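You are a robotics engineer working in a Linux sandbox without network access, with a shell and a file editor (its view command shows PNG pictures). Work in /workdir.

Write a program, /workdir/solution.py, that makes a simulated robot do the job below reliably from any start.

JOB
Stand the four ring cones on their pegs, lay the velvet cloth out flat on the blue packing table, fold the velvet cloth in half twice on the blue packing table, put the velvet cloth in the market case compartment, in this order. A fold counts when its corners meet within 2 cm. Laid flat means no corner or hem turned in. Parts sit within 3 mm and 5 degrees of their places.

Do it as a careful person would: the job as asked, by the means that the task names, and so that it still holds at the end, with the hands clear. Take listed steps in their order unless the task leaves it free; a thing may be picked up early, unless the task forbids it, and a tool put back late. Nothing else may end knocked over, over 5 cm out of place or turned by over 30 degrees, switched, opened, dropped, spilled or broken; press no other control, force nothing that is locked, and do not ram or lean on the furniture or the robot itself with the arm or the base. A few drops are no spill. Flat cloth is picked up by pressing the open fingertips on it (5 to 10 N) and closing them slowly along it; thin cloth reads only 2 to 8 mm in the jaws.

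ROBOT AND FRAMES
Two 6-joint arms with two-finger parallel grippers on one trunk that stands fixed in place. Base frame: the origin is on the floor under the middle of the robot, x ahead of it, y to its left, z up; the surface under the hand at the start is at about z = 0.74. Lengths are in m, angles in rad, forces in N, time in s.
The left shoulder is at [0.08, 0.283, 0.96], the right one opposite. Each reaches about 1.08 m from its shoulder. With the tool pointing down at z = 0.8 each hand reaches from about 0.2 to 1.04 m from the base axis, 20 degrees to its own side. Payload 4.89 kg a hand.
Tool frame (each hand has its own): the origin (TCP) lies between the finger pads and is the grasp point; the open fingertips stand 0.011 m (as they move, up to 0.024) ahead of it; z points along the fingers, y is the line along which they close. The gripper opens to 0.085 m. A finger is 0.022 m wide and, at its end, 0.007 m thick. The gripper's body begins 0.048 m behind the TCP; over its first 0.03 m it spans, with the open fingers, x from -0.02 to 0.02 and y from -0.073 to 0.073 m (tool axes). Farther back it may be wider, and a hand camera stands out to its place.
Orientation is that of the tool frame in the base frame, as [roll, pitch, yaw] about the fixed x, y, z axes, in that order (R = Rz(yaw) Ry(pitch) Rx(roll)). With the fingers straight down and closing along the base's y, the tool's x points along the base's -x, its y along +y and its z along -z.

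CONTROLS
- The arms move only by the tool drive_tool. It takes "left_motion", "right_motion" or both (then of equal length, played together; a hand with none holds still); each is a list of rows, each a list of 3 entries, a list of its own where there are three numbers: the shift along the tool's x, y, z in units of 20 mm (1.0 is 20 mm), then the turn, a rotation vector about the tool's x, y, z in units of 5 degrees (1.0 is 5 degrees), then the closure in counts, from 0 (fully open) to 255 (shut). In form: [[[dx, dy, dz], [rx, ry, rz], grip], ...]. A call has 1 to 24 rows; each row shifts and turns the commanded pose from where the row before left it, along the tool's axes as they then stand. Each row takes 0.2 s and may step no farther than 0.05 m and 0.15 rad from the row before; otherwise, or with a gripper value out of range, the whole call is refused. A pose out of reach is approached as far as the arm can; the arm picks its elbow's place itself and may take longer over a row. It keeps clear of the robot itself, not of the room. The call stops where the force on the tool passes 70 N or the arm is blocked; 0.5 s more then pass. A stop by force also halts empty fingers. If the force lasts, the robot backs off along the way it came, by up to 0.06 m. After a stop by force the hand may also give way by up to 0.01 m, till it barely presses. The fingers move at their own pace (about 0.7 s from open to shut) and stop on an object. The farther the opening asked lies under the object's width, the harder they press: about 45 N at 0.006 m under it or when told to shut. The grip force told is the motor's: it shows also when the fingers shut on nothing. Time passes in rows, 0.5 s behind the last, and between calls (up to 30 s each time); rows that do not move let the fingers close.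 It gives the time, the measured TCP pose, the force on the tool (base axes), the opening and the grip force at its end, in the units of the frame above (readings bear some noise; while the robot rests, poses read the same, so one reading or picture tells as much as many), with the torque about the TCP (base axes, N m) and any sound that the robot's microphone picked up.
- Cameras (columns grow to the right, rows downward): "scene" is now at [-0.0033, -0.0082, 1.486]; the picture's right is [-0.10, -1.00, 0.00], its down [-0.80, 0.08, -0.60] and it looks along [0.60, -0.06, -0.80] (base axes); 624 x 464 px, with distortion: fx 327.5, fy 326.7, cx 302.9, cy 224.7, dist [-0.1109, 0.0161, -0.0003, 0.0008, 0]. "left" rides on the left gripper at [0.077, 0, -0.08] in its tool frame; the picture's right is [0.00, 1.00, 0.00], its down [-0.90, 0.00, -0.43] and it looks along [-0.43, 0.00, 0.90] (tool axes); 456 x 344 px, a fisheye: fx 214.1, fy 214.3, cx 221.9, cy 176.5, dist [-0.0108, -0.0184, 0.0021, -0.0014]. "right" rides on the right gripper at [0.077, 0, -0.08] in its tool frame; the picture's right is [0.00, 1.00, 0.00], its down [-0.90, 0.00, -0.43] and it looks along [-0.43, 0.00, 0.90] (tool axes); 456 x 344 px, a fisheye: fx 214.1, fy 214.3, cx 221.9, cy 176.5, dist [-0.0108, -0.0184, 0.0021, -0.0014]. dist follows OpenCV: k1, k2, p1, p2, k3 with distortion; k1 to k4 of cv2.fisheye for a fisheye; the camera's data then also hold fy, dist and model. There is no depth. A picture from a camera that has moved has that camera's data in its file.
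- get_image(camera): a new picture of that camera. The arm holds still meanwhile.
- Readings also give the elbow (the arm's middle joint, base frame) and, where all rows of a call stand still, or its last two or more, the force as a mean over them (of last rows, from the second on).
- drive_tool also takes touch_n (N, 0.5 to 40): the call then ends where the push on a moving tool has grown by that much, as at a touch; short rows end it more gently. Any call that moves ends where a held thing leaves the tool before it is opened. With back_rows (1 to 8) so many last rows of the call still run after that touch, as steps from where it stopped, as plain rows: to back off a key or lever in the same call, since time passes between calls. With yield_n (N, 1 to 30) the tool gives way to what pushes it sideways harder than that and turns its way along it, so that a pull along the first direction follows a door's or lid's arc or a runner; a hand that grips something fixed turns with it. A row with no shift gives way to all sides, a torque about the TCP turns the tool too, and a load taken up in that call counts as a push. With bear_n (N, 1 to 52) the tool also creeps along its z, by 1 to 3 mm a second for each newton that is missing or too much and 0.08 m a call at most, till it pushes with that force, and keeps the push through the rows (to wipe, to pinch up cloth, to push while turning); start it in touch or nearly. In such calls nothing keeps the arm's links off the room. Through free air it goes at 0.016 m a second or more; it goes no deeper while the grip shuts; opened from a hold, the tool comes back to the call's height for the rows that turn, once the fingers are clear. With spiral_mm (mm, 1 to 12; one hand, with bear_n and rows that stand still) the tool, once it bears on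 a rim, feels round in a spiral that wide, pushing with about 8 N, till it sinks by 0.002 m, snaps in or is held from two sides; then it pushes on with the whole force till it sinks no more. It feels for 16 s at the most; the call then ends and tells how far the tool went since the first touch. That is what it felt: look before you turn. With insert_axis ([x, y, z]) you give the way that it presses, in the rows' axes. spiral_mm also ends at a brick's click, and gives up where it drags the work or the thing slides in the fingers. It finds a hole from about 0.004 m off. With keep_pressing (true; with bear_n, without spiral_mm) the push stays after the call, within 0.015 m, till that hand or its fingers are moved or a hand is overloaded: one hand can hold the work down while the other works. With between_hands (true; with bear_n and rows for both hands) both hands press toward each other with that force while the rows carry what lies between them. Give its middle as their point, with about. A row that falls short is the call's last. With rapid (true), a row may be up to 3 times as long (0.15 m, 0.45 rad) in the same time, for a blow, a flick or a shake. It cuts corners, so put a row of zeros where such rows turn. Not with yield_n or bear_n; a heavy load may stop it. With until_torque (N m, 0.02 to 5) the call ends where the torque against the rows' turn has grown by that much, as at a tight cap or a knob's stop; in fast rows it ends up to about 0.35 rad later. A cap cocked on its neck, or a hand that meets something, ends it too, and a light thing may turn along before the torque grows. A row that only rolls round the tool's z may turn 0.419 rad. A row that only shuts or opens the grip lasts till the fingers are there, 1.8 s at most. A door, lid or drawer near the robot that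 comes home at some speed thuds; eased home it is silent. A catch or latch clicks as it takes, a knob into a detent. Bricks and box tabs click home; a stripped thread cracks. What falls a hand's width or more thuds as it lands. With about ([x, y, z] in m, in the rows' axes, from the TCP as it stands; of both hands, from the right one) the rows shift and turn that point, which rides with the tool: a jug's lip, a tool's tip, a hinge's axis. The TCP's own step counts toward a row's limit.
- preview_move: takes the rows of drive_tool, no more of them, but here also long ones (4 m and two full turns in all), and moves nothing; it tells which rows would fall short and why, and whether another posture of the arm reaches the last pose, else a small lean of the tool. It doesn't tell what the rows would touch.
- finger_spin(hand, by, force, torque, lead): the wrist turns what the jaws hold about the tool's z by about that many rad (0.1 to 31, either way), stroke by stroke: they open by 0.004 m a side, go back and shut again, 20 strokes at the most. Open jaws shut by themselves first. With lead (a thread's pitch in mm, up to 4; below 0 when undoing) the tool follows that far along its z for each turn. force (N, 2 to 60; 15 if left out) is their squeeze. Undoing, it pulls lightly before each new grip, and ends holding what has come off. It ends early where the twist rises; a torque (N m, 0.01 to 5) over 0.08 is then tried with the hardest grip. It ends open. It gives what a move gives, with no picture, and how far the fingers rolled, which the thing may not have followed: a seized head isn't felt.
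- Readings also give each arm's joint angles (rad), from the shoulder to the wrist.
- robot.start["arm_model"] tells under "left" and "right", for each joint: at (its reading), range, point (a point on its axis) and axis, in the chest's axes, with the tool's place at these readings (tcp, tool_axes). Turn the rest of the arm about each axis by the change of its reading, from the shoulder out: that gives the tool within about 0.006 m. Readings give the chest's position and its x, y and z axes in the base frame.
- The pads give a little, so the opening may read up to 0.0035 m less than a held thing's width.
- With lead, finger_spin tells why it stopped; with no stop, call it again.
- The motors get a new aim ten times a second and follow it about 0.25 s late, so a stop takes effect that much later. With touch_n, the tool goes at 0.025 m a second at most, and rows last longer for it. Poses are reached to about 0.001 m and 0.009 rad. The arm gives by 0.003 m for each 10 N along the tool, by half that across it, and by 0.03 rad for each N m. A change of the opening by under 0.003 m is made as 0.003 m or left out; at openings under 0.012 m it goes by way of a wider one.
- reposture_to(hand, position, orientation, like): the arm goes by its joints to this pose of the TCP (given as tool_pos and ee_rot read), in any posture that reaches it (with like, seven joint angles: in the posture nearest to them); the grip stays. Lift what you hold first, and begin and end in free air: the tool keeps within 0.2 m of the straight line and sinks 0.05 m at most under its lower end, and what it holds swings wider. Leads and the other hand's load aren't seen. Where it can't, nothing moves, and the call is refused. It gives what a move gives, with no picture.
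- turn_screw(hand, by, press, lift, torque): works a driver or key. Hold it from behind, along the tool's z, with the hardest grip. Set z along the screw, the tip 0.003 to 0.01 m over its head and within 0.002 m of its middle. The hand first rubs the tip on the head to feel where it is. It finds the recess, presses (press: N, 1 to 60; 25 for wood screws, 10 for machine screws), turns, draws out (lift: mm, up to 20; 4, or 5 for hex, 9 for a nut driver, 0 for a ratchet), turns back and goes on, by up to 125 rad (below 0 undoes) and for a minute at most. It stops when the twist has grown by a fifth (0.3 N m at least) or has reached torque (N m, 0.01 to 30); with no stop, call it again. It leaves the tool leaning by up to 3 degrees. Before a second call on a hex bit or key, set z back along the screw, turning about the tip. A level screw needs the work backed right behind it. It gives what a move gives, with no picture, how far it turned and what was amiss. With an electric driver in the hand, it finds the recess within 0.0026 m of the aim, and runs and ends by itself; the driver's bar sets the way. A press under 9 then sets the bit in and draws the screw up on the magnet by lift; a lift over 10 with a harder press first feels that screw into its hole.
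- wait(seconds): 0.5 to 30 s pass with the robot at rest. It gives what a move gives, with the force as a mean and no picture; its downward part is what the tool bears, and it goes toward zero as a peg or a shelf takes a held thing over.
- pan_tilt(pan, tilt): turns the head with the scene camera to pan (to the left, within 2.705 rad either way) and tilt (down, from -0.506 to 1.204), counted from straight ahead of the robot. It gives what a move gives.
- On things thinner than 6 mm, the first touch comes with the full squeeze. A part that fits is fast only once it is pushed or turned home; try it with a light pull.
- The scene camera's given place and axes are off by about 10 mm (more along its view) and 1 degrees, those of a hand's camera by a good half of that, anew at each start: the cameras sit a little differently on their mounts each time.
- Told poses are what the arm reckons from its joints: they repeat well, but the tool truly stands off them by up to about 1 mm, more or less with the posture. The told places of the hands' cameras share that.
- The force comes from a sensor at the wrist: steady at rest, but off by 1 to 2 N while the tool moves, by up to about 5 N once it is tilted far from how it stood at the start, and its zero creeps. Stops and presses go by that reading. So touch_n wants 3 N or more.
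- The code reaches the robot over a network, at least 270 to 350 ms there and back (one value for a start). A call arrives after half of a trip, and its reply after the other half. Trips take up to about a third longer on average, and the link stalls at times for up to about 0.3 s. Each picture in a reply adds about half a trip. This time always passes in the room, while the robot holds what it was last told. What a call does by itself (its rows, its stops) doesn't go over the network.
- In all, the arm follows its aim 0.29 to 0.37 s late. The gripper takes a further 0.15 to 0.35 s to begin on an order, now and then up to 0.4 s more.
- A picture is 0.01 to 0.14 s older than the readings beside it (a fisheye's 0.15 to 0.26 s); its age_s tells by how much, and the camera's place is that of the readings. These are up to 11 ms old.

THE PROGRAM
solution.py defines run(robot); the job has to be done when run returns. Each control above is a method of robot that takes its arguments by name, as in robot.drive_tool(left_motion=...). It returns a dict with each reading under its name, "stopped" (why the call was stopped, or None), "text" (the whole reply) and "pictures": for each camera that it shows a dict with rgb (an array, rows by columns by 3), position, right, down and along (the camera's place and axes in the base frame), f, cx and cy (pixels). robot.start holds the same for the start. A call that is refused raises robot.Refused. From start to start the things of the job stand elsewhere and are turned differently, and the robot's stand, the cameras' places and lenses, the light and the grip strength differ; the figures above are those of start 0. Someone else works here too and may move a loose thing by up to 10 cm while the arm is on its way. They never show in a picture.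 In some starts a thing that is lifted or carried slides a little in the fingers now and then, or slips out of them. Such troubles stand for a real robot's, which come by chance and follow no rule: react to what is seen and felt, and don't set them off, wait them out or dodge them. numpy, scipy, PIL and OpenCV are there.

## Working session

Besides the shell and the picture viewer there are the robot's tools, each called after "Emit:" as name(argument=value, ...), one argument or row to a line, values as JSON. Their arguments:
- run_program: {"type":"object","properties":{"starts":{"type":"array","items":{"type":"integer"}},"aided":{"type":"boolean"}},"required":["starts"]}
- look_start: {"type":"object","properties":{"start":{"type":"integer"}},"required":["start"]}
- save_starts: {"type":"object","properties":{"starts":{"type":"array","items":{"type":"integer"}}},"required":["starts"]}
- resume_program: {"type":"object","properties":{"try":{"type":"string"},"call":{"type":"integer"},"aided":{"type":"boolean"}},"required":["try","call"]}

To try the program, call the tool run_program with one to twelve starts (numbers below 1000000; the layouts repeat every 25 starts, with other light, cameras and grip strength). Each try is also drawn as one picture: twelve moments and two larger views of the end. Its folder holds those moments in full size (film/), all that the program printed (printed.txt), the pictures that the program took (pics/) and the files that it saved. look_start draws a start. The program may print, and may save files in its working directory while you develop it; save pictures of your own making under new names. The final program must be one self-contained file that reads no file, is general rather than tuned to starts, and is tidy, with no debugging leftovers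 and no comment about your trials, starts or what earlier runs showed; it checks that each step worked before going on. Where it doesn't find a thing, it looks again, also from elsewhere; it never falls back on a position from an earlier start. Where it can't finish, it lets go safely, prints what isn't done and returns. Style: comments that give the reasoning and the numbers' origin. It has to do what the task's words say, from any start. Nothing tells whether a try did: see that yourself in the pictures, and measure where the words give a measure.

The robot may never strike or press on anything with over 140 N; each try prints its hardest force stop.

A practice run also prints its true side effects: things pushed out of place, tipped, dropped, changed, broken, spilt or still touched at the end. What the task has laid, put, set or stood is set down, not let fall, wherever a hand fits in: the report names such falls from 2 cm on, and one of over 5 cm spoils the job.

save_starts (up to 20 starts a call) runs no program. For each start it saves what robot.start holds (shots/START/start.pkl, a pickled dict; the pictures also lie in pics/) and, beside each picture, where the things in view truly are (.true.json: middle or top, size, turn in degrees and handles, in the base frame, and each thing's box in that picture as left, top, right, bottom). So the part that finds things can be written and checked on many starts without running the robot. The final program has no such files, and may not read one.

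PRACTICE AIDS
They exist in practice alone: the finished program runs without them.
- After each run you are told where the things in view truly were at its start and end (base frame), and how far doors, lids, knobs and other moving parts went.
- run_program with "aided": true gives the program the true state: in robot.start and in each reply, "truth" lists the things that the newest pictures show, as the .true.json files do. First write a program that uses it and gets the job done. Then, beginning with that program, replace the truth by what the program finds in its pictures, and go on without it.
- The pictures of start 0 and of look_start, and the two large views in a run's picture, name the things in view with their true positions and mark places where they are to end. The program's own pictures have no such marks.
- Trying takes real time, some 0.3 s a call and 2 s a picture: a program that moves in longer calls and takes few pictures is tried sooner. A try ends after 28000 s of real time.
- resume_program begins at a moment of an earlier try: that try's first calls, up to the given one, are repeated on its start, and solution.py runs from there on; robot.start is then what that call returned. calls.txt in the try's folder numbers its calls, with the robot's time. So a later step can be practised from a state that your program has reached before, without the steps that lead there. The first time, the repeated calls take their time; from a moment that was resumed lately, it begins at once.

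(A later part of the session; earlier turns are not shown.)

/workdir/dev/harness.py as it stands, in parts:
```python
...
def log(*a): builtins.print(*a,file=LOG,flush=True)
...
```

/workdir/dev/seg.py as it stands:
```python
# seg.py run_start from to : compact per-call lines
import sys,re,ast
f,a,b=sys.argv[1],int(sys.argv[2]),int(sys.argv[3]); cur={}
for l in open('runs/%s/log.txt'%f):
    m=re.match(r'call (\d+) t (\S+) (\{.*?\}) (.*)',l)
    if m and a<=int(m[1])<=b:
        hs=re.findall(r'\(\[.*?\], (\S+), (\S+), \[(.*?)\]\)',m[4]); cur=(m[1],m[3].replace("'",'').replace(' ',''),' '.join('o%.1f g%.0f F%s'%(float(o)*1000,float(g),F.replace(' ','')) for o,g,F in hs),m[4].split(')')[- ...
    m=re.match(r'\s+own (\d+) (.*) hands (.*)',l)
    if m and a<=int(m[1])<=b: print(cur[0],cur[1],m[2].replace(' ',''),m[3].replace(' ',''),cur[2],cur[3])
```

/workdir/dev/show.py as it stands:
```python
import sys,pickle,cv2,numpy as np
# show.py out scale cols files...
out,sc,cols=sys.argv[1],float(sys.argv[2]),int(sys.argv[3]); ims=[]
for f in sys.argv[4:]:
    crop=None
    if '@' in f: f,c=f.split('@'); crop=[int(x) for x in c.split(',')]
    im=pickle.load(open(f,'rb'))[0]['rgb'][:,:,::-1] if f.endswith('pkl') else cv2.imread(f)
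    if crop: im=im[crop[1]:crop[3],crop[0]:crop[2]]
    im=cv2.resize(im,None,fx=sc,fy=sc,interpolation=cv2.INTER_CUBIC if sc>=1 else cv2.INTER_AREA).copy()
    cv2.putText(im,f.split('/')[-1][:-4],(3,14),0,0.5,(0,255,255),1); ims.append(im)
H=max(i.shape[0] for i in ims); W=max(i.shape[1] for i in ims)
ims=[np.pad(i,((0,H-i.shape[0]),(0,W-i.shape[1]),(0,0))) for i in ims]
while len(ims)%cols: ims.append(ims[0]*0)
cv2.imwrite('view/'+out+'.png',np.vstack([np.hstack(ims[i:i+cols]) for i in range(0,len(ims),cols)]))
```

Emit:
run_program(
  starts=[0,12,24,17,5,1,22,2,6,19,7,11],
  aided=true,
)

```text
start 0: the program ran to its end; ended at 589 s after 227 calls; force stops 0; side effects: none; picture: runs/030_start0/film.png
truly, at the start (base frame, m): market case middle [0.651, 0.161, 0.756], turned -134.0 degrees; ring cone middle [0.792, 0.075, 0.786], turned 134.0 degrees; ring cone middle [0.746, 0.03, 0.786], turned 134.0 degrees; ring cone middle [0.7, -0.015, 0.786], turned 134.0 degrees; ring cone middle [0.655, -0.059, 0.786], turned 134.0 degrees; velvet cloth middle [0.949, 0.301, 0.755], its own corners [[0.97, 0.364, 0.741], [0.883, 0.323, 0.741], [0.879, 0.163, 0.741], [1.029, 0.34, 0.741]], 35% lying open; blue packing table top [0.902, 0.23, 0.74], turned 135.0 degrees; market case compartment top [0.624, 0.133, 0.746], turned -134.0 degrees; grey cone board middle [0.723, 0.008, 0.743], turned -136.0 degrees
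truly, at the end (base frame, m): market case middle [0.644, 0.167, 0.756], turned -131.0 degrees; ring cone middle [0.651, 0.292, 0.786], turned -176.0 degrees; ring cone middle [0.69, 0.258, 0.786], turned -86.0 degrees; ring cone middle [0.729, 0.224, 0.786], turned -87.0 degrees; ring cone middle [0.768, 0.189, 0.786], turned 147.0 degrees; velvet cloth middle [0.627, 0.149, 0.759], its own corners [[0.654, 0.05, 0.76], [0.609, 0.088, 0.748], [0.616, 0.082, 0.747], [0.625, 0.073, 0.747]], 24% lying open; blue packing table top [0.902, 0.23, 0.74], turned 135.0 degrees; market case compartment top [0.619, 0.138, 0.746], turned -131.0 degrees; grey cone board middle [0.72, 0.002, 0.743], turned -136.0 degrees

start 12: the program ran to its end; ended at 511 s after 208 calls; force stops 0; side effects: none; picture: runs/030_start12/film.png
truly, at the start (base frame, m): market case middle [0.628, 0.128, 0.756], turned -134.0 degrees; ring cone middle [0.841, 0.082, 0.786], turned 159.0 degrees; ring cone middle [0.818, 0.023, 0.786], turned 159.0 degrees; ring cone middle [0.796, -0.037, 0.786], turned 159.0 degrees; ring cone middle [0.773, -0.097, 0.786], turned 159.0 degrees; velvet cloth middle [0.949, 0.301, 0.755], its own corners [[0.97, 0.364, 0.741], [0.883, 0.323, 0.741], [0.879, 0.163, 0.741], [1.029, 0.34, 0.741]], 35% lying open; blue packing table top [0.902, 0.23, 0.74], turned 135.0 degrees; market case compartment top [0.602, 0.1, 0.746], turned -134.0 degrees; grey cone board middle [0.807, -0.007, 0.743], turned -111.0 degrees
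truly, at the end (base frame, m): market case middle [0.621, 0.133, 0.756], turned -131.0 degrees; ring cone middle [0.627, 0.258, 0.786], turned 178.0 degrees; ring cone middle [0.666, 0.224, 0.786], turned 178.0 degrees; ring cone middle [0.705, 0.19, 0.786], turned 179.0 degrees; ring cone middle [0.744, 0.155, 0.786], turned 169.0 degrees; velvet cloth middle [0.598, 0.11, 0.758], its own corners [[0.614, 0.015, 0.75], [0.556, 0.067, 0.747], [0.575, 0.053, 0.75], [0.597, 0.033, 0.747]], 25% lying open; blue packing table top [0.902, 0.23, 0.74], turned 135.0 degrees; market case compartment top [0.595, 0.104, 0.746], turned -131.0 degrees; grey cone board middle [0.807, -0.007, 0.743], turned -111.0 degrees

start 24: the program ran to its end; ended at 544 s after 217 calls; force stops 0; side effects: none; picture: runs/030_start24/film.png
truly, at the start (base frame, m): market case middle [0.645, 0.174, 0.756], turned -134.0 degrees; ring cone middle [0.829, 0.111, 0.786], turned 139.0 degrees; ring cone middle [0.786, 0.063, 0.786], turned 139.0 degrees; ring cone middle [0.744, 0.015, 0.786], turned 139.0 degrees; ring cone middle [0.702, -0.033, 0.786], turned 139.0 degrees; velvet cloth middle [0.949, 0.301, 0.755], its own corners [[0.97, 0.364, 0.741], [0.883, 0.323, 0.741], [0.879, 0.163, 0.741], [1.029, 0.34, 0.741]], 35% lying open; blue packing table top [0.902, 0.23, 0.74], turned 135.0 degrees; market case compartment top [0.618, 0.146, 0.746], turned -134.0 degrees; grey cone board middle [0.765, 0.039, 0.743], turned -131.0 degrees
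truly, at the end (base frame, m): market case middle [0.646, 0.172, 0.756], turned -134.0 degrees; ring cone middle [0.657, 0.297, 0.786], turned -174.0 degrees; ring cone middle [0.695, 0.261, 0.786], turned 174.0 degrees; ring cone middle [0.732, 0.225, 0.786], turned -86.0 degrees; ring cone middle [0.77, 0.189, 0.786], turned 145.0 degrees; velvet cloth middle [0.635, 0.159, 0.763], its own corners [[0.627, 0.058, 0.747], [0.62, 0.124, 0.747], [0.62, 0.12, 0.748], [0.638, 0.09, 0.747]], 22% lying open; blue packing table top [0.902, 0.23, 0.74], turned 135.0 degrees; market case compartment top [0.619, 0.144, 0.746], turned -134.0 degrees; grey cone board middle [0.766, 0.04, 0.743], turned -131.0 degrees

start 17: the program ran to its end; ended at 609 s after 228 calls; force stops 0; side effects: none; picture: runs/030_start17/film.png
truly, at the start (base frame, m): market case middle [0.627, 0.116, 0.756], turned -134.0 degrees; ring cone middle [0.833, 0.08, 0.786], turned 132.0 degrees; ring cone middle [0.785, 0.037, 0.786], turned 132.0 degrees; ring cone middle [0.737, -0.006, 0.786], turned 132.0 degrees; ring cone middle [0.689, -0.048, 0.786], turned 132.0 degrees; velvet cloth middle [0.949, 0.301, 0.755], its own corners [[0.97, 0.364, 0.741], [0.883, 0.323, 0.741], [0.879, 0.163, 0.741], [1.029, 0.34, 0.741]], 35% lying open; blue packing table top [0.902, 0.23, 0.74], turned 135.0 degrees; market case compartment top [0.6, 0.088, 0.746], turned -134.0 degrees; grey cone board middle [0.761, 0.016, 0.743], turned -138.0 degrees
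truly, at the end (base frame, m): market case middle [0.626, 0.12, 0.756], turned -133.0 degrees; ring cone middle [0.635, 0.244, 0.786], turned -180.0 degrees; ring cone middle [0.674, 0.209, 0.786], turned -86.0 degrees; ring cone middle [0.712, 0.174, 0.786], turned -86.0 degrees; ring cone middle [0.75, 0.139, 0.786], turned 139.0 degrees; velvet cloth middle [0.598, 0.108, 0.761], its own corners [[0.592, 0.003, 0.759], [0.588, 0.061, 0.747], [0.59, 0.054, 0.75], [0.592, 0.033, 0.747]], 23% lying open; blue packing table top [0.902, 0.23, 0.74], turned 135.0 degrees; market case compartment top [0.6, 0.091, 0.746], turned -133.0 degrees; grey cone board middle [0.762, 0.013, 0.743], turned -137.0 degrees

start 5: the program ran to its end; ended at 581 s after 279 calls; force stops 0; side effects: none; picture: runs/030_start5/film.png
truly, at the start (base frame, m): market case middle [0.671, 0.18, 0.756], turned -135.0 degrees; ring cone middle [0.9, 0.088, 0.786], turned 141.0 degrees; ring cone middle [0.859, 0.038, 0.786], turned 141.0 degrees; ring cone middle [0.819, -0.012, 0.786], turned 141.0 degrees; ring cone middle [0.778, -0.061, 0.786], turned 141.0 degrees; velvet cloth middle [0.949, 0.301, 0.755], its own corners [[0.97, 0.364, 0.741], [0.883, 0.323, 0.741], [0.879, 0.163, 0.741], [1.029, 0.34, 0.741]], 35% lying open; blue packing table top [0.902, 0.23, 0.74], turned 135.0 degrees; market case compartment top [0.643, 0.152, 0.746], turned -135.0 degrees; grey cone board middle [0.839, 0.013, 0.743], turned -129.0 degrees
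truly, at the end (base frame, m): market case middle [0.67, 0.179, 0.756], turned -135.0 degrees; ring cone middle [0.684, 0.304, 0.786], turned 176.0 degrees; ring cone middle [0.721, 0.267, 0.786], turned 177.0 degrees; ring cone middle [0.758, 0.23, 0.786], turned 176.0 degrees; ring cone middle [0.708, 0.185, 0.761], turned -138.0 degrees; velvet cloth middle [0.949, 0.301, 0.755], its own corners [[0.97, 0.364, 0.741], [0.883, 0.323, 0.741], [0.879, 0.163, 0.741], [1.029, 0.34, 0.741]], 35% lying open; blue packing table top [0.902, 0.23, 0.74], turned 135.0 degrees; market case compartment top [0.642, 0.152, 0.746], turned -135.0 degrees; grey cone board middle [0.839, 0.013, 0.743], turned -129.0 degrees
cones, trying again: stopped in row 12 (left hand): the held thing left the tool; the commanded pose is now the measured one
cones, trying again: the fingers met something beside the cone
cones, trying again: the fingers met something beside the cone
cones, trying again: the fingers met something beside the cone
cones, trying again: the fingers met something beside the cone
cones, trying again: the fingers met something beside the cone
cones, trying again: the fingers met something beside the cone
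cones, trying again: the fingers met something beside the cone
cones, trying again: the fingers met something beside the cone
cones, trying again: the fingers met something beside the cone
cones, trying again: the fingers met something beside the cone
cones, trying again: the fingers met something beside the cone
cones, trying again: the fingers met something beside the cone
CRASH Unfinished('not all cones are on their pegs')

start 1: the program ran to its end; ended at 583 s after 260 calls; force stops 0; side effects: none; picture: runs/030_start1/film.png
truly, at the start (base frame, m): market case middle [0.65, 0.161, 0.756], turned -139.0 degrees; ring cone middle [0.883, 0.089, 0.786], turned 148.0 degrees; ring cone middle [0.848, 0.034, 0.786], turned 148.0 degrees; ring cone middle [0.814, -0.02, 0.786], turned 148.0 degrees; ring cone middle [0.78, -0.074, 0.786], turned 148.0 degrees; velvet cloth middle [0.949, 0.301, 0.755], its own corners [[0.97, 0.364, 0.741], [0.883, 0.323, 0.741], [0.879, 0.163, 0.741], [1.029, 0.34, 0.741]], 35% lying open; blue packing table top [0.902, 0.23, 0.74], turned 135.0 degrees; market case compartment top [0.621, 0.135, 0.746], turned -139.0 degrees; grey cone board middle [0.831, 0.007, 0.743], turned -122.0 degrees
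truly, at the end (base frame, m): market case middle [0.648, 0.163, 0.756], turned -138.0 degrees; ring cone middle [0.667, 0.286, 0.786], turned 180.0 degrees; ring cone middle [0.701, 0.25, 0.787], turned -164.0 degrees; ring cone middle [0.792, 0.182, 0.772], turned -128.0 degrees; ring cone middle [0.699, 0.223, 0.77], turned -141.0 degrees; velvet cloth middle [0.949, 0.301, 0.755], its own corners [[0.97, 0.364, 0.741], [0.883, 0.323, 0.741], [0.879, 0.163, 0.741], [1.029, 0.34, 0.741]], 35% lying open; blue packing table top [0.902, 0.23, 0.74], turned 135.0 degrees; market case compartment top [0.619, 0.136, 0.746], turned -138.0 degrees; grey cone board middle [0.831, 0.007, 0.743], turned -122.0 degrees
cones, trying again: stopped in row 5 (left hand): the held thing left the tool; the commanded pose is now the measured one
cones, trying again: the cone didn't find its peg
cones, while setting one down: stopped in row 5 (left hand): the held thing left the tool; the commanded pose is now the measured one
cones, trying again: the fingers met something beside the cone
cones, trying again: the fingers met something beside the cone
cones, trying again: the fingers met something beside the cone
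cones, trying again: the fingers met something beside the cone
cones, trying again: the fingers met something beside the cone
cones, trying again: the fingers met something beside the cone
cones, trying again: the fingers met something beside the cone
cones, trying again: the fingers met something beside the cone
cones, trying again: the fingers met something beside the cone
cones, trying again: the fingers met something beside the cone
cones, trying again: the fingers met something beside the cone
CRASH Unfinished('not all cones are on their pegs')

start 22: the program ran to its end; ended at 511 s after 206 calls; force stops 0; side effects: none; picture: runs/030_start22/film.png
truly, at the start (base frame, m): market case middle [0.617, 0.123, 0.756], turned -133.0 degrees; ring cone middle [0.825, 0.072, 0.786], turned 154.0 degrees; ring cone middle [0.797, 0.015, 0.786], turned 154.0 degrees; ring cone middle [0.769, -0.043, 0.786], turned 154.0 degrees; ring cone middle [0.741, -0.1, 0.786], turned 154.0 degrees; velvet cloth middle [0.949, 0.301, 0.755], its own corners [[0.97, 0.364, 0.741], [0.883, 0.323, 0.741], [0.879, 0.163, 0.741], [1.029, 0.34, 0.741]], 35% lying open; blue packing table top [0.902, 0.23, 0.74], turned 135.0 degrees; market case compartment top [0.59, 0.094, 0.746], turned -133.0 degrees; grey cone board middle [0.783, -0.014, 0.743], turned -116.0 degrees
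truly, at the end (base frame, m): market case middle [0.613, 0.129, 0.756], turned -131.0 degrees; ring cone middle [0.619, 0.254, 0.786], turned -177.0 degrees; ring cone middle [0.658, 0.219, 0.786], turned -178.0 degrees; ring cone middle [0.697, 0.185, 0.786], turned -177.0 degrees; ring cone middle [0.736, 0.151, 0.786], turned 164.0 degrees; velvet cloth middle [0.607, 0.115, 0.762], its own corners [[0.577, 0.028, 0.748], [0.604, 0.066, 0.749], [0.549, 0.051, 0.748], [0.565, 0.084, 0.747]], 21% lying open; blue packing table top [0.902, 0.23, 0.74], turned 135.0 degrees; market case compartment top [0.587, 0.099, 0.746], turned -131.0 degrees; grey cone board middle [0.783, -0.014, 0.743], turned -116.0 degrees

start 2: the program ran to its end; ended at 595 s after 233 calls; force stops 0; side effects: none; picture: runs/030_start2/film.png
truly, at the start (base frame, m): market case middle [0.619, 0.114, 0.756], turned -133.0 degrees; ring cone middle [0.862, 0.078, 0.786], turned 135.0 degrees; ring cone middle [0.816, 0.033, 0.786], turned 135.0 degrees; ring cone middle [0.771, -0.012, 0.786], turned 135.0 degrees; ring cone middle [0.725, -0.057, 0.786], turned 135.0 degrees; velvet cloth middle [0.949, 0.301, 0.755], its own corners [[0.97, 0.364, 0.741], [0.883, 0.323, 0.741], [0.879, 0.163, 0.741], [1.029, 0.34, 0.741]], 35% lying open; blue packing table top [0.902, 0.23, 0.74], turned 135.0 degrees; market case compartment top [0.593, 0.085, 0.746], turned -133.0 degrees; grey cone board middle [0.794, 0.011, 0.743], turned -135.0 degrees
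truly, at the end (base frame, m): market case middle [0.616, 0.118, 0.756], turned -131.0 degrees; ring cone middle [0.622, 0.243, 0.786], turned -176.0 degrees; ring cone middle [0.661, 0.209, 0.786], turned -86.0 degrees; ring cone middle [0.7, 0.175, 0.786], turned -87.0 degrees; ring cone middle [0.739, 0.14, 0.786], turned 144.0 degrees; velvet cloth middle [0.594, 0.106, 0.762], its own corners [[0.615, 0.001, 0.747], [0.573, 0.066, 0.747], [0.573, 0.055, 0.749], [0.612, 0.038, 0.747]], 23% lying open; blue packing table top [0.902, 0.23, 0.74], turned 135.0 degrees; market case compartment top [0.59, 0.089, 0.746], turned -131.0 degrees; grey cone board middle [0.794, 0.012, 0.743], turned -134.0 degrees

start 6: the program ran to its end; ended at 538 s after 221 calls; force stops 0; side effects: none; picture: runs/030_start6/film.png
truly, at the start (base frame, m): market case middle [0.632, 0.122, 0.756], turned -138.0 degrees; ring cone middle [0.857, 0.073, 0.786], turned 143.0 degrees; ring cone middle [0.819, 0.022, 0.786], turned 143.0 degrees; ring cone middle [0.781, -0.029, 0.786], turned 143.0 degrees; ring cone middle [0.743, -0.081, 0.786], turned 143.0 degrees; velvet cloth middle [0.949, 0.301, 0.755], its own corners [[0.97, 0.364, 0.741], [0.883, 0.323, 0.741], [0.879, 0.163, 0.741], [1.029, 0.34, 0.741]], 35% lying open; blue packing table top [0.902, 0.23, 0.74], turned 135.0 degrees; market case compartment top [0.603, 0.096, 0.746], turned -138.0 degrees; grey cone board middle [0.8, -0.004, 0.743], turned -127.0 degrees
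truly, at the end (base frame, m): market case middle [0.631, 0.123, 0.756], turned -136.0 degrees; ring cone middle [0.648, 0.247, 0.786], turned 178.0 degrees; ring cone middle [0.684, 0.209, 0.786], turned 178.0 degrees; ring cone middle [0.72, 0.172, 0.786], turned 177.0 degrees; ring cone middle [0.756, 0.134, 0.786], turned 144.0 degrees; velvet cloth middle [0.611, 0.105, 0.761], its own corners [[0.614, -0.003, 0.747], [0.585, 0.063, 0.749], [0.581, 0.068, 0.75], [0.602, 0.024, 0.747]], 24% lying open; blue packing table top [0.902, 0.23, 0.74], turned 135.0 degrees; market case compartment top [0.603, 0.096, 0.746], turned -136.0 degrees; grey cone board middle [0.8, -0.004, 0.743], turned -127.0 degrees
cones, trying again: stopped in row 5 (left hand): the held thing left the tool; the commanded pose is now the measured one

start 19: the program ran to its end; ended at 608 s after 231 calls; force stops 0; side effects: none; picture: runs/030_start19/film.png
truly, at the start (base frame, m): market case middle [0.603, 0.124, 0.756], turned -134.0 degrees; ring cone middle [0.882, 0.034, 0.786], turned 110.0 degrees; ring cone middle [0.822, 0.012, 0.786], turned 110.0 degrees; ring cone middle [0.762, -0.011, 0.786], turned 110.0 degrees; ring cone middle [0.702, -0.033, 0.786], turned 110.0 degrees; velvet cloth middle [0.949, 0.301, 0.755], its own corners [[0.97, 0.364, 0.741], [0.883, 0.323, 0.741], [0.879, 0.163, 0.741], [1.029, 0.34, 0.741]], 35% lying open; blue packing table top [0.902, 0.23, 0.74], turned 135.0 degrees; market case compartment top [0.576, 0.096, 0.746], turned -134.0 degrees; grey cone board middle [0.792, 0.001, 0.743], turned -160.0 degrees
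truly, at the end (base frame, m): market case middle [0.599, 0.126, 0.756], turned -132.0 degrees; ring cone middle [0.684, 0.181, 0.786], turned -111.0 degrees; ring cone middle [0.722, 0.146, 0.786], turned 108.0 degrees; ring cone middle [0.607, 0.251, 0.786], turned 49.0 degrees; ring cone middle [0.645, 0.216, 0.786], turned 118.0 degrees; velvet cloth middle [0.576, 0.111, 0.76], its own corners [[0.577, 0.003, 0.748], [0.563, 0.063, 0.748], [0.571, 0.06, 0.748], [0.582, 0.047, 0.747]], 23% lying open; blue packing table top [0.902, 0.23, 0.74], turned 135.0 degrees; market case compartment top [0.572, 0.097, 0.746], turned -132.0 degrees; grey cone board middle [0.793, -0.001, 0.743], turned -159.0 degrees

start 7: the program ran to its end; ended at 519 s after 208 calls; force stops 0; side effects: none; picture: runs/030_start7/film.png
truly, at the start (base frame, m): market case middle [0.637, 0.131, 0.756], turned -139.0 degrees; ring cone middle [0.871, 0.097, 0.786], turned 143.0 degrees; ring cone middle [0.832, 0.045, 0.786], turned 143.0 degrees; ring cone middle [0.794, -0.006, 0.786], turned 143.0 degrees; ring cone middle [0.755, -0.057, 0.786], turned 143.0 degrees; velvet cloth middle [0.949, 0.301, 0.755], its own corners [[0.97, 0.364, 0.741], [0.883, 0.323, 0.741], [0.879, 0.163, 0.741], [1.029, 0.34, 0.741]], 35% lying open; blue packing table top [0.902, 0.23, 0.74], turned 135.0 degrees; market case compartment top [0.608, 0.106, 0.746], turned -139.0 degrees
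truly, at the end (base frame, m): market case middle [0.634, 0.137, 0.756], turned -139.0 degrees; ring cone middle [0.657, 0.261, 0.786], turned 174.0 degrees; ring cone middle [0.691, 0.221, 0.786], turned 174.0 degrees; ring cone middle [0.725, 0.182, 0.786], turned 175.0 degrees; ring cone middle [0.76, 0.143, 0.786], turned 143.0 degrees; velvet cloth middle [0.618, 0.114, 0.758], its own corners [[0.62, 0.014, 0.763], [0.589, 0.071, 0.748], [0.59, 0.056, 0.748], [0.612, 0.046, 0.747]], 24% lying open; blue packing table top [0.902, 0.23, 0.74], turned 135.0 degrees; market case compartment top [0.605, 0.111, 0.746], turned -139.0 degrees; grey cone board middle [0.813, 0.02, 0.743], turned -127.0 degrees

start 11: the program ran to its end; ended at 340 s after 139 calls; force stops 0; side effects: velvet cloth is still touched; picture: runs/030_start11/film.png
truly, at the start (base frame, m): market case middle [0.651, 0.178, 0.756], turned -135.0 degrees; ring cone middle [0.86, 0.099, 0.786], turned 150.0 degrees; ring cone middle [0.828, 0.043, 0.786], turned 150.0 degrees; ring cone middle [0.796, -0.012, 0.786], turned 150.0 degrees; ring cone middle [0.763, -0.067, 0.786], turned 150.0 degrees; velvet cloth middle [0.949, 0.301, 0.755], its own corners [[0.97, 0.364, 0.741], [0.883, 0.323, 0.741], [0.879, 0.163, 0.741], [1.029, 0.34, 0.741]], 35% lying open; blue packing table top [0.902, 0.23, 0.74], turned 135.0 degrees; market case compartment top [0.624, 0.151, 0.746], turned -135.0 degrees
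truly, at the end (base frame, m): market case middle [0.868, 0.399, 0.756], turned -134.0 degrees; ring cone middle [0.991, 0.415, 0.786], turned 156.0 degrees; velvet cloth middle [0.484, -0.052, 0.749], its own corners [[0.679, -0.041, 0.741], [0.464, -0.242, 0.741], [0.294, -0.073, 0.741], [0.493, 0.138, 0.751]], 84% lying open; grey cone board middle [0.812, 0.016, 0.743], turned -120.0 degrees
CRASH Mishap('stopped in row 3 (left hand): the held thing left the tool; the commande
```

```bash
cd /workdir; cat > dev/cl.sh <<'EOF'
#!/bin/bash
# cl.sh run tags : compact cloth lines
for d in /workdir/runs/$1*; do echo "== $(basename $d) $(grep -m1 '^## variant' $d/log.txt | cut -c12-)"; grep -E "^## (${2:-lay_flat|first_fold|second_fold|stow}) " $d/log.txt | sed 's/^## //; s/, /,/g; s/ own//; s/ call//; s/open [0-9.]* //' | cut -c1-${3:-140}; done
EOF
chmod +x dev/cl.sh; dev/cl.sh 030 'lay_flat|pinch call|first_fold|second_fold|stow' | grep -v '^pinch.*\[7[0-9][0-9],\|^pinch.*\[6[0-9][0-9],'
```

```text
== 030_start0 0 (0.03, 0.05, 6)
lay_flat 147 [[308,-308,1],[13,-307,1],[11,-14,1],[301,-15,7]] top 0.748 
pinch 156 [[318,-271,1],[21,-291,1],[17,-30,1],[305,-43,7]] top 0.768 o2.4 g45 o1.9 g45
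first_fold 162 [[327,-95,1],[33,-49,1],[25,-49,2],[315,-68,7]] top 0.754 GAPS [9.0,29.0]
second_fold 187 [[461,-269,27],[418,-248,1],[418,-257,1],[438,-261,1]] top 0.767 GAP3d 54 level 48
stow 209 [[673,-211,20],[669,-153,8],[668,-162,7],[669,-175,7]] top 0.784 GAP3d 60 level 59
== 030_start1 1 (0.059, 0.05, 6)
== 030_start11 11 (0.044, 0.047, 8)
lay_flat 129 [[313,-307,1],[17,-310,1],[18,-15,1],[305,-16,11]] top 0.754 
pinch 138 [[312,-291,1],[16,-288,1],[15,-34,1],[304,-33,11]] top 0.757 o6.7 g3 o1.9 g21
== 030_start12 12 (0.03, 0.05, 6)
lay_flat 135 [[308,-305,1],[14,-307,1],[12,-12,1],[300,-11,11]] top 0.751 
pinch 144 [[314,-278,1],[16,-290,1],[13,-30,2],[304,-36,11]] top 0.762 o2.4 g28 o2.0 g28
first_fold 150 [[317,-65,1],[20,-48,2],[6,-49,3],[297,-50,14]] top 0.765 GAPS [13.0,28.0]
second_fold 175 [[447,-273,11],[423,-250,2],[422,-263,1],[439,-270,2]] top 0.763 GAP3d 34 level 33
stow 197 [[663,-206,10],[660,-128,7],[662,-151,10],[664,-181,7]] top 0.779 GAP3d 79 level 79
== 030_start17 17 (0.059, 0.05, 6)
lay_flat 148 [[306,-307,1],[13,-311,1],[8,-18,2],[298,-14,8]] top 0.748 
pinch 157 [[308,-288,1],[13,-293,1],[8,-32,2],[299,-32,8]] top 0.77 o5.6 g3 o2.0 g27
first_fold 163 [[304,-45,1],[9,-48,1],[6,-50,4],[297,-45,9]] top 0.749 GAPS [4.0,11.0]
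second_fold 188 [[435,-276,13],[424,-251,1],[424,-254,3],[441,-277,1]] top 0.76 GAP3d 31 level 31
stow 210 [[640,-197,22],[680,-155,7],[677,-162,10],[664,-177,7]] top 0.782 GAP3d 60 level 58
== 030_start19 19 (0.044, 0.047, 8)
lay_flat 151 [[306,-309,1],[12,-309,1],[10,-15,3],[300,-17,10]] top 0.75 
pinch 160 [[307,-293,1],[12,-289,1],[9,-30,4],[299,-32,10]] top 0.759 o2.1 g44 o2.1 g44
first_fold 166 [[304,-48,1],[9,-50,1],[6,-49,6],[297,-49,14]] top 0.754 GAPS [6.0,15.0]
second_fold 191 [[437,-255,35],[424,-257,1],[423,-261,5],[443,-277,1]] top 0.775 GAP3d 40 level 27
stow 213 [[643,-189,8],[676,-137,8],[679,-144,8],[677,-162,7]] top 0.784 GAP3d 62 level 62
== 030_start2 2 (0.03, 0.044, 6)
lay_flat 153 [[303,-307,1],[9,-311,1],[5,-19,1],[293,-15,4]] top 0.748 
pinch 162 [[304,-291,1],[5,-289,1],[3,-33,1],[295,-31,4]] top 0.76 o2.0 g32 o2.0 g33
first_fold 168 [[300,-51,1],[7,-51,1],[2,-49,3],[294,-49,11]] top 0.752 GAPS [6.0,12.0]
second_fold 193 [[437,-274,20],[426,-252,1],[425,-257,3],[443,-278,1]] top 0.763 GAP3d 31 level 31
stow 215 [[668,-218,7],[685,-143,7],[677,-151,9],[692,-189,7]] top 0.786 GAP3d 77 level 77
== 030_start22 22 (0.03, 0.044, 6)
lay_flat 133 [[307,-306,1],[13,-306,1],[10,-13,1],[300,-15,7]] top 0.749 
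pinch 142 [[308,-290,1],[11,-288,1],[8,-28,1],[302,-32,8]] top 0.761 o2.0 g35 o2.0 g35
first_fold 148 [[308,-50,1],[12,-47,2],[8,-47,4],[302,-52,12]] top 0.752 GAPS [5.0,13.0]
second_fold 173 [[432,-276,15],[424,-253,1],[424,-256,2],[441,-279,1]] top 0.76 GAP3d 31 level 31
stow 195 [[654,-172,8],[701,-165,9],[652,-136,8],[687,-124,7]] top 0.789 GAP3d 58 level 58
== 030_start24 24 (0.03, 0.05, 6)
lay_flat 137 [[306,-308,1],[13,-310,1],[10,-17,1],[301,-15,6]] top 0.748 
pinch 146 [[317,-275,1],[20,-289,1],[13,-28,4],[304,-38,6]] top 0.761 o8.4 g12 o2.1 g38
first_fold 152 [[314,-64,1],[18,-48,2],[16,-48,7],[309,-66,9]] top 0.75 GAPS [5.0,10.0]
second_fold 177 [[434,-272,21],[427,-252,1],[427,-255,3],[459,-265,1]] top 0.763 GAP3d 34 level 34
stow 199 [[651,-186,7],[694,-135,7],[691,-138,8],[682,-172,7]] top 0.784 GAP3d 66 level 66
== 030_start5 5 (0.059, 0.05, 6)
== 030_start6 6 (0.03, 0.044, 6)
lay_flat 148 [[307,-310,1],[13,-309,1],[11,-17,1],[301,-17,7]] top 0.748 
pinch 157 [[316,-278,1],[19,-292,1],[13,-31,5],[305,-38,6]] top 0.762 o6.5 g3 o2.0 g31
first_fold 163 [[315,-62,1],[19,-50,2],[19,-47,6],[310,-63,8]] top 0.749 GAPS [5.0,9.0]
second_fold 188 [[448,-286,8],[427,-255,2],[425,-256,7],[453,-284,1]] top 0.76 GAP3d 40 level 40
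stow 210 [[644,-221,7],[672,-154,9],[673,-147,10],[655,-194,7]] top 0.78 GAP3d 79 level 79
== 030_start7 7 (0.044, 0.047, 8)
lay_flat 135 [[308,-307,1],[15,-308,1],[9,-14,1],[301,-17,6]] top 0.749 
pinch 144 [[309,-291,1],[13,-287,1],[9,-31,1],[301,-32,6]] top 0.758 o2.0 g32 o2.0 g32
first_fold 150 [[306,-48,1],[16,-48,1],[7,-48,1],[300,-50,10]] top 0.75 GAPS [9.0,11.0]
second_fold 175 [[442,-264,16],[413,-248,1],[413,-255,1],[445,-269,1]] top 0.761 GAP3d 39 level 39
stow 197 [[655,-211,23],[673,-149,8],[663,-160,8],[672,-183,7]] top 0.775 GAP3d 67 level 65
```

```bash
cd /workdir; python3 dev/seg.py 030_start22 148 195 | sed 's/,\[-14[0-9],-1[67][0-9],3[01][0-9]\]//' | cut -c1-150; grep '^## find' runs/030_start22/log.txt | tail -5 | grep -o 'pic [0-9]*' | tr '\n' ' '
```

```text
148 {} [[308,-50,1],[12,-47,2],[8,-47,4],[302,-52,12]] [[275,-211,110]] o84.7 g0 F-0.4,-0.3,0.2 
149 {} [[308,-50,1],[12,-47,2],[8,-47,4],[302,-52,12]] [[203,-65,219]] o68.0 g0 F1.2,0.5,0.5 
150 {} [[308,-50,1],[12,-47,2],[8,-47,4],[302,-52,12]] [[159,25,224]] o84.7 g0 F2.0,0.5,0.6 
152 {} [[308,-50,1],[12,-47,2],[8,-47,4],[302,-52,12]] [[158,-119,166]] o84.7 g0 F-0.3,-0.3,-0.4 
153 {} [[308,-50,1],[12,-47,2],[8,-47,4],[302,-52,12]] [[158,-118,78]] o84.7 g0 F0.0,0.3,-0.1 
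155 {} [[308,-50,1],[12,-47,2],[8,-47,4],[302,-52,12]] [[158,-120,16]] o84.7 g0 F0.1,0.2,0.4 
156 {bear_n:4} [[308,-50,1],[12,-47,2],[8,-47,4],[302,-52,12]] [[158,-120,13]] o85.3 g1 F-0.6,1.2,5.0 
157 {bear_n:4} [[229,30,-23],[223,-251,2],[222,-254,5],[234,38,3]] [[300,-107,13]] o85.3 g2 F-1.1,-0.6,4.7 
158 {bear_n:4} [[429,25,-26],[424,-250,2],[424,-254,5],[433,37,1]] [[501,-106,13]] o85.3 g0 F-1.1,0.2,2.5 
159 {} [[429,25,-26],[424,-250,2],[424,-254,5],[434,38,-1]] [[501,-106,62]] o85.3 g0 F0.2,0.2,-0.2 
160 {} [[429,25,-26],[424,-250,2],[424,-254,5],[434,38,-1]] [[500,27,225]] o85.3 g0 F1.8,-0.4,1.0 
162 {} [[429,25,-26],[424,-250,2],[424,-254,5],[434,38,-1]] [[499,43,123]] o47.9 g0 F1.3,0.6,0.8 
163 {} [[429,25,-26],[424,-250,2],[424,-254,5],[434,38,-1]] [[500,82,-4]] o47.9 g0 F3.3,1.5,2.9 
164 {touch_n:5} [[429,27,-25],[424,-250,2],[424,-254,5],[434,38,-1]] [[500,38,-3]] o47.9 g0 F3.6,1.4,2.9 
165 {} [[436,29,-24],[424,-250,2],[424,-254,5],[432,38,6]] [[500,38,4]] o13.9 g0 F4.6,1.0,3.0 
166 {} [[437,25,-25],[424,-250,2],[424,-254,5],[433,39,7]] [[500,38,4]] o3.7 g6 F4.6,1.4,2.8 
167 {} [[462,-65,132],[425,-246,2],[424,-250,5],[438,-86,140]] [[500,-108,152]] o3.7 g7 F0.9,1.2,-0.2 
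169 {} [[437,-211,19],[424,-245,2],[424,-248,4],[450,-267,1]] [[501,-242,30]] o3.7 g6 F-0.8,0.0,-0.3 
170 {} [[434,-224,32],[424,-248,2],[424,-252,3],[448,-272,1]] [[501,-242,31]] o23.5 g0 F-0.7,0.4,2.2 
171 {} [[432,-276,14],[424,-253,1],[424,-256,2],[442,-279,1]] [[500,-267,36]] o23.5 g0 F0.0,0.0,-0.5 
172 {bear_n:4} [[433,-275,17],[424,-253,1],[424,-256,2],[441,-279,1]] [[500,-267,30]] o23.5 g0 F-0.5,0.4,6.1 
173 {} [[432,-276,15],[424,-253,1],[424,-256,2],[441,-279,1]] [[500,-267,77]] o23.5 g0 F-0.2,0.0,-0.5 
174 {} [[432,-276,15],[424,-253,1],[424,-256,2],[441,-279,1]] [[500,45,224]] o85.3 g0 F1.8,0.2,-0.1 
176 {} [[432,-276,15],[424,-253,1],[424,-256,2],[441,-279,1]] [[504,-195,83]] o85.3 g0 F0.6,1.1,-0.3 
178 {} [[432,-276,15],[424,-253,1],[424,-256,2],[441,-279,1]] [[503,-195,24]] o85.3 g0 F0.7,0.7,-0.1 
179 {bear_n:4} [[432,-276,16],[424,-253,1],[424,-256,2],[441,-279,1]] [[504,-195,16]] o85.3 g0 F0.3,0.6,1.3 
180 {bear_n:4} [[431,-117,16],[421,-94,1],[422,-98,2],[438,-120,1]] [[500,-35,15]] o85.3 g1 F1.1,-1.4,5.1 
181 {} [[430,-116,14],[421,-94,1],[422,-98,2],[438,-120,1]] [[500,-34,63]] o85.3 g0 F0.3,0.4,-0.1 
182 {} [[430,-116,14],[421,-94,1],[422,-98,2],[438,-120,1]] [[782,4,194]] o85.3 g0 F2.0,0.3,0.9 
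184 {} [[430,-116,14],[421,-94,1],[422,-98,2],[438,-120,1]] [[500,42,123]] o56.1 g0 F1.3,0.6,0.7 
185 {} [[430,-116,14],[421,-94,1],[422,-98,2],[438,-120,1]] [[499,83,-1]] o56.1 g0 F3.7,1.6,3.0 
186 {touch_n:5} [[430,-116,14],[421,-94,1],[422,-98,2],[438,-120,1]] [[500,38,-1]] o56.1 g0 F3.4,1.8,3.1 
187 {} [[430,-116,14],[421,-94,1],[422,-98,2],[438,-119,1]] [[500,38,7]] o13.9 g2 F4.3,1.2,2.5 
188 {} [[430,-116,14],[421,-94,1],[422,-98,2],[438,-119,1]] [[500,38,7]] o11.6 g33 F4.5,1.4,2.4 
189 {} [[643,-144,47],[665,-151,53],[621,-116,17],[658,-116,7]] [[689,-160,203]] o8.2 g27 F1.2,0.2,0.4 
190 {} [[674,-162,47],[697,-170,53],[651,-129,7],[687,-126,7]] [[723,-177,203]] o8.2 g27 F1.4,-0.2,-0.3 
191 {} [[655,-172,8],[701,-165,9],[653,-136,9],[687,-124,7]] [[717,-69,40]] o8.2 g27 F2.2,-0.2,1.5 
192 {} [[654,-172,8],[701,-165,9],[652,-136,8],[687,-124,7]] [[716,-69,40]] o19.7 g0 F3.4,-0.1,4.0 
193 {} [[654,-172,8],[701,-165,9],[652,-136,8],[687,-124,7]] [[715,-37,127]] o20.1 g0 F2.7,0.8,1.0 
194 {} [[654,-172,8],[701,-165,9],[652,-136,8],[687,-124,7]] [[721,5,225]] o85.3 g0 F2.0,0.0,0.8 
pic 33 pic 35 pic 37 pic 40 pic 43 
```

```bash
cd /workdir; python3 dev/show.py c 0.75 4 runs/030_start22/p3[5-9].pkl runs/030_start22/p40.pkl runs/030_start22/p43.pkl runs/030_start12/p39.pkl runs/030_start12/p4[02].pkl runs/030_start2/p4[25].pkl
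```

```text
(no output)
```

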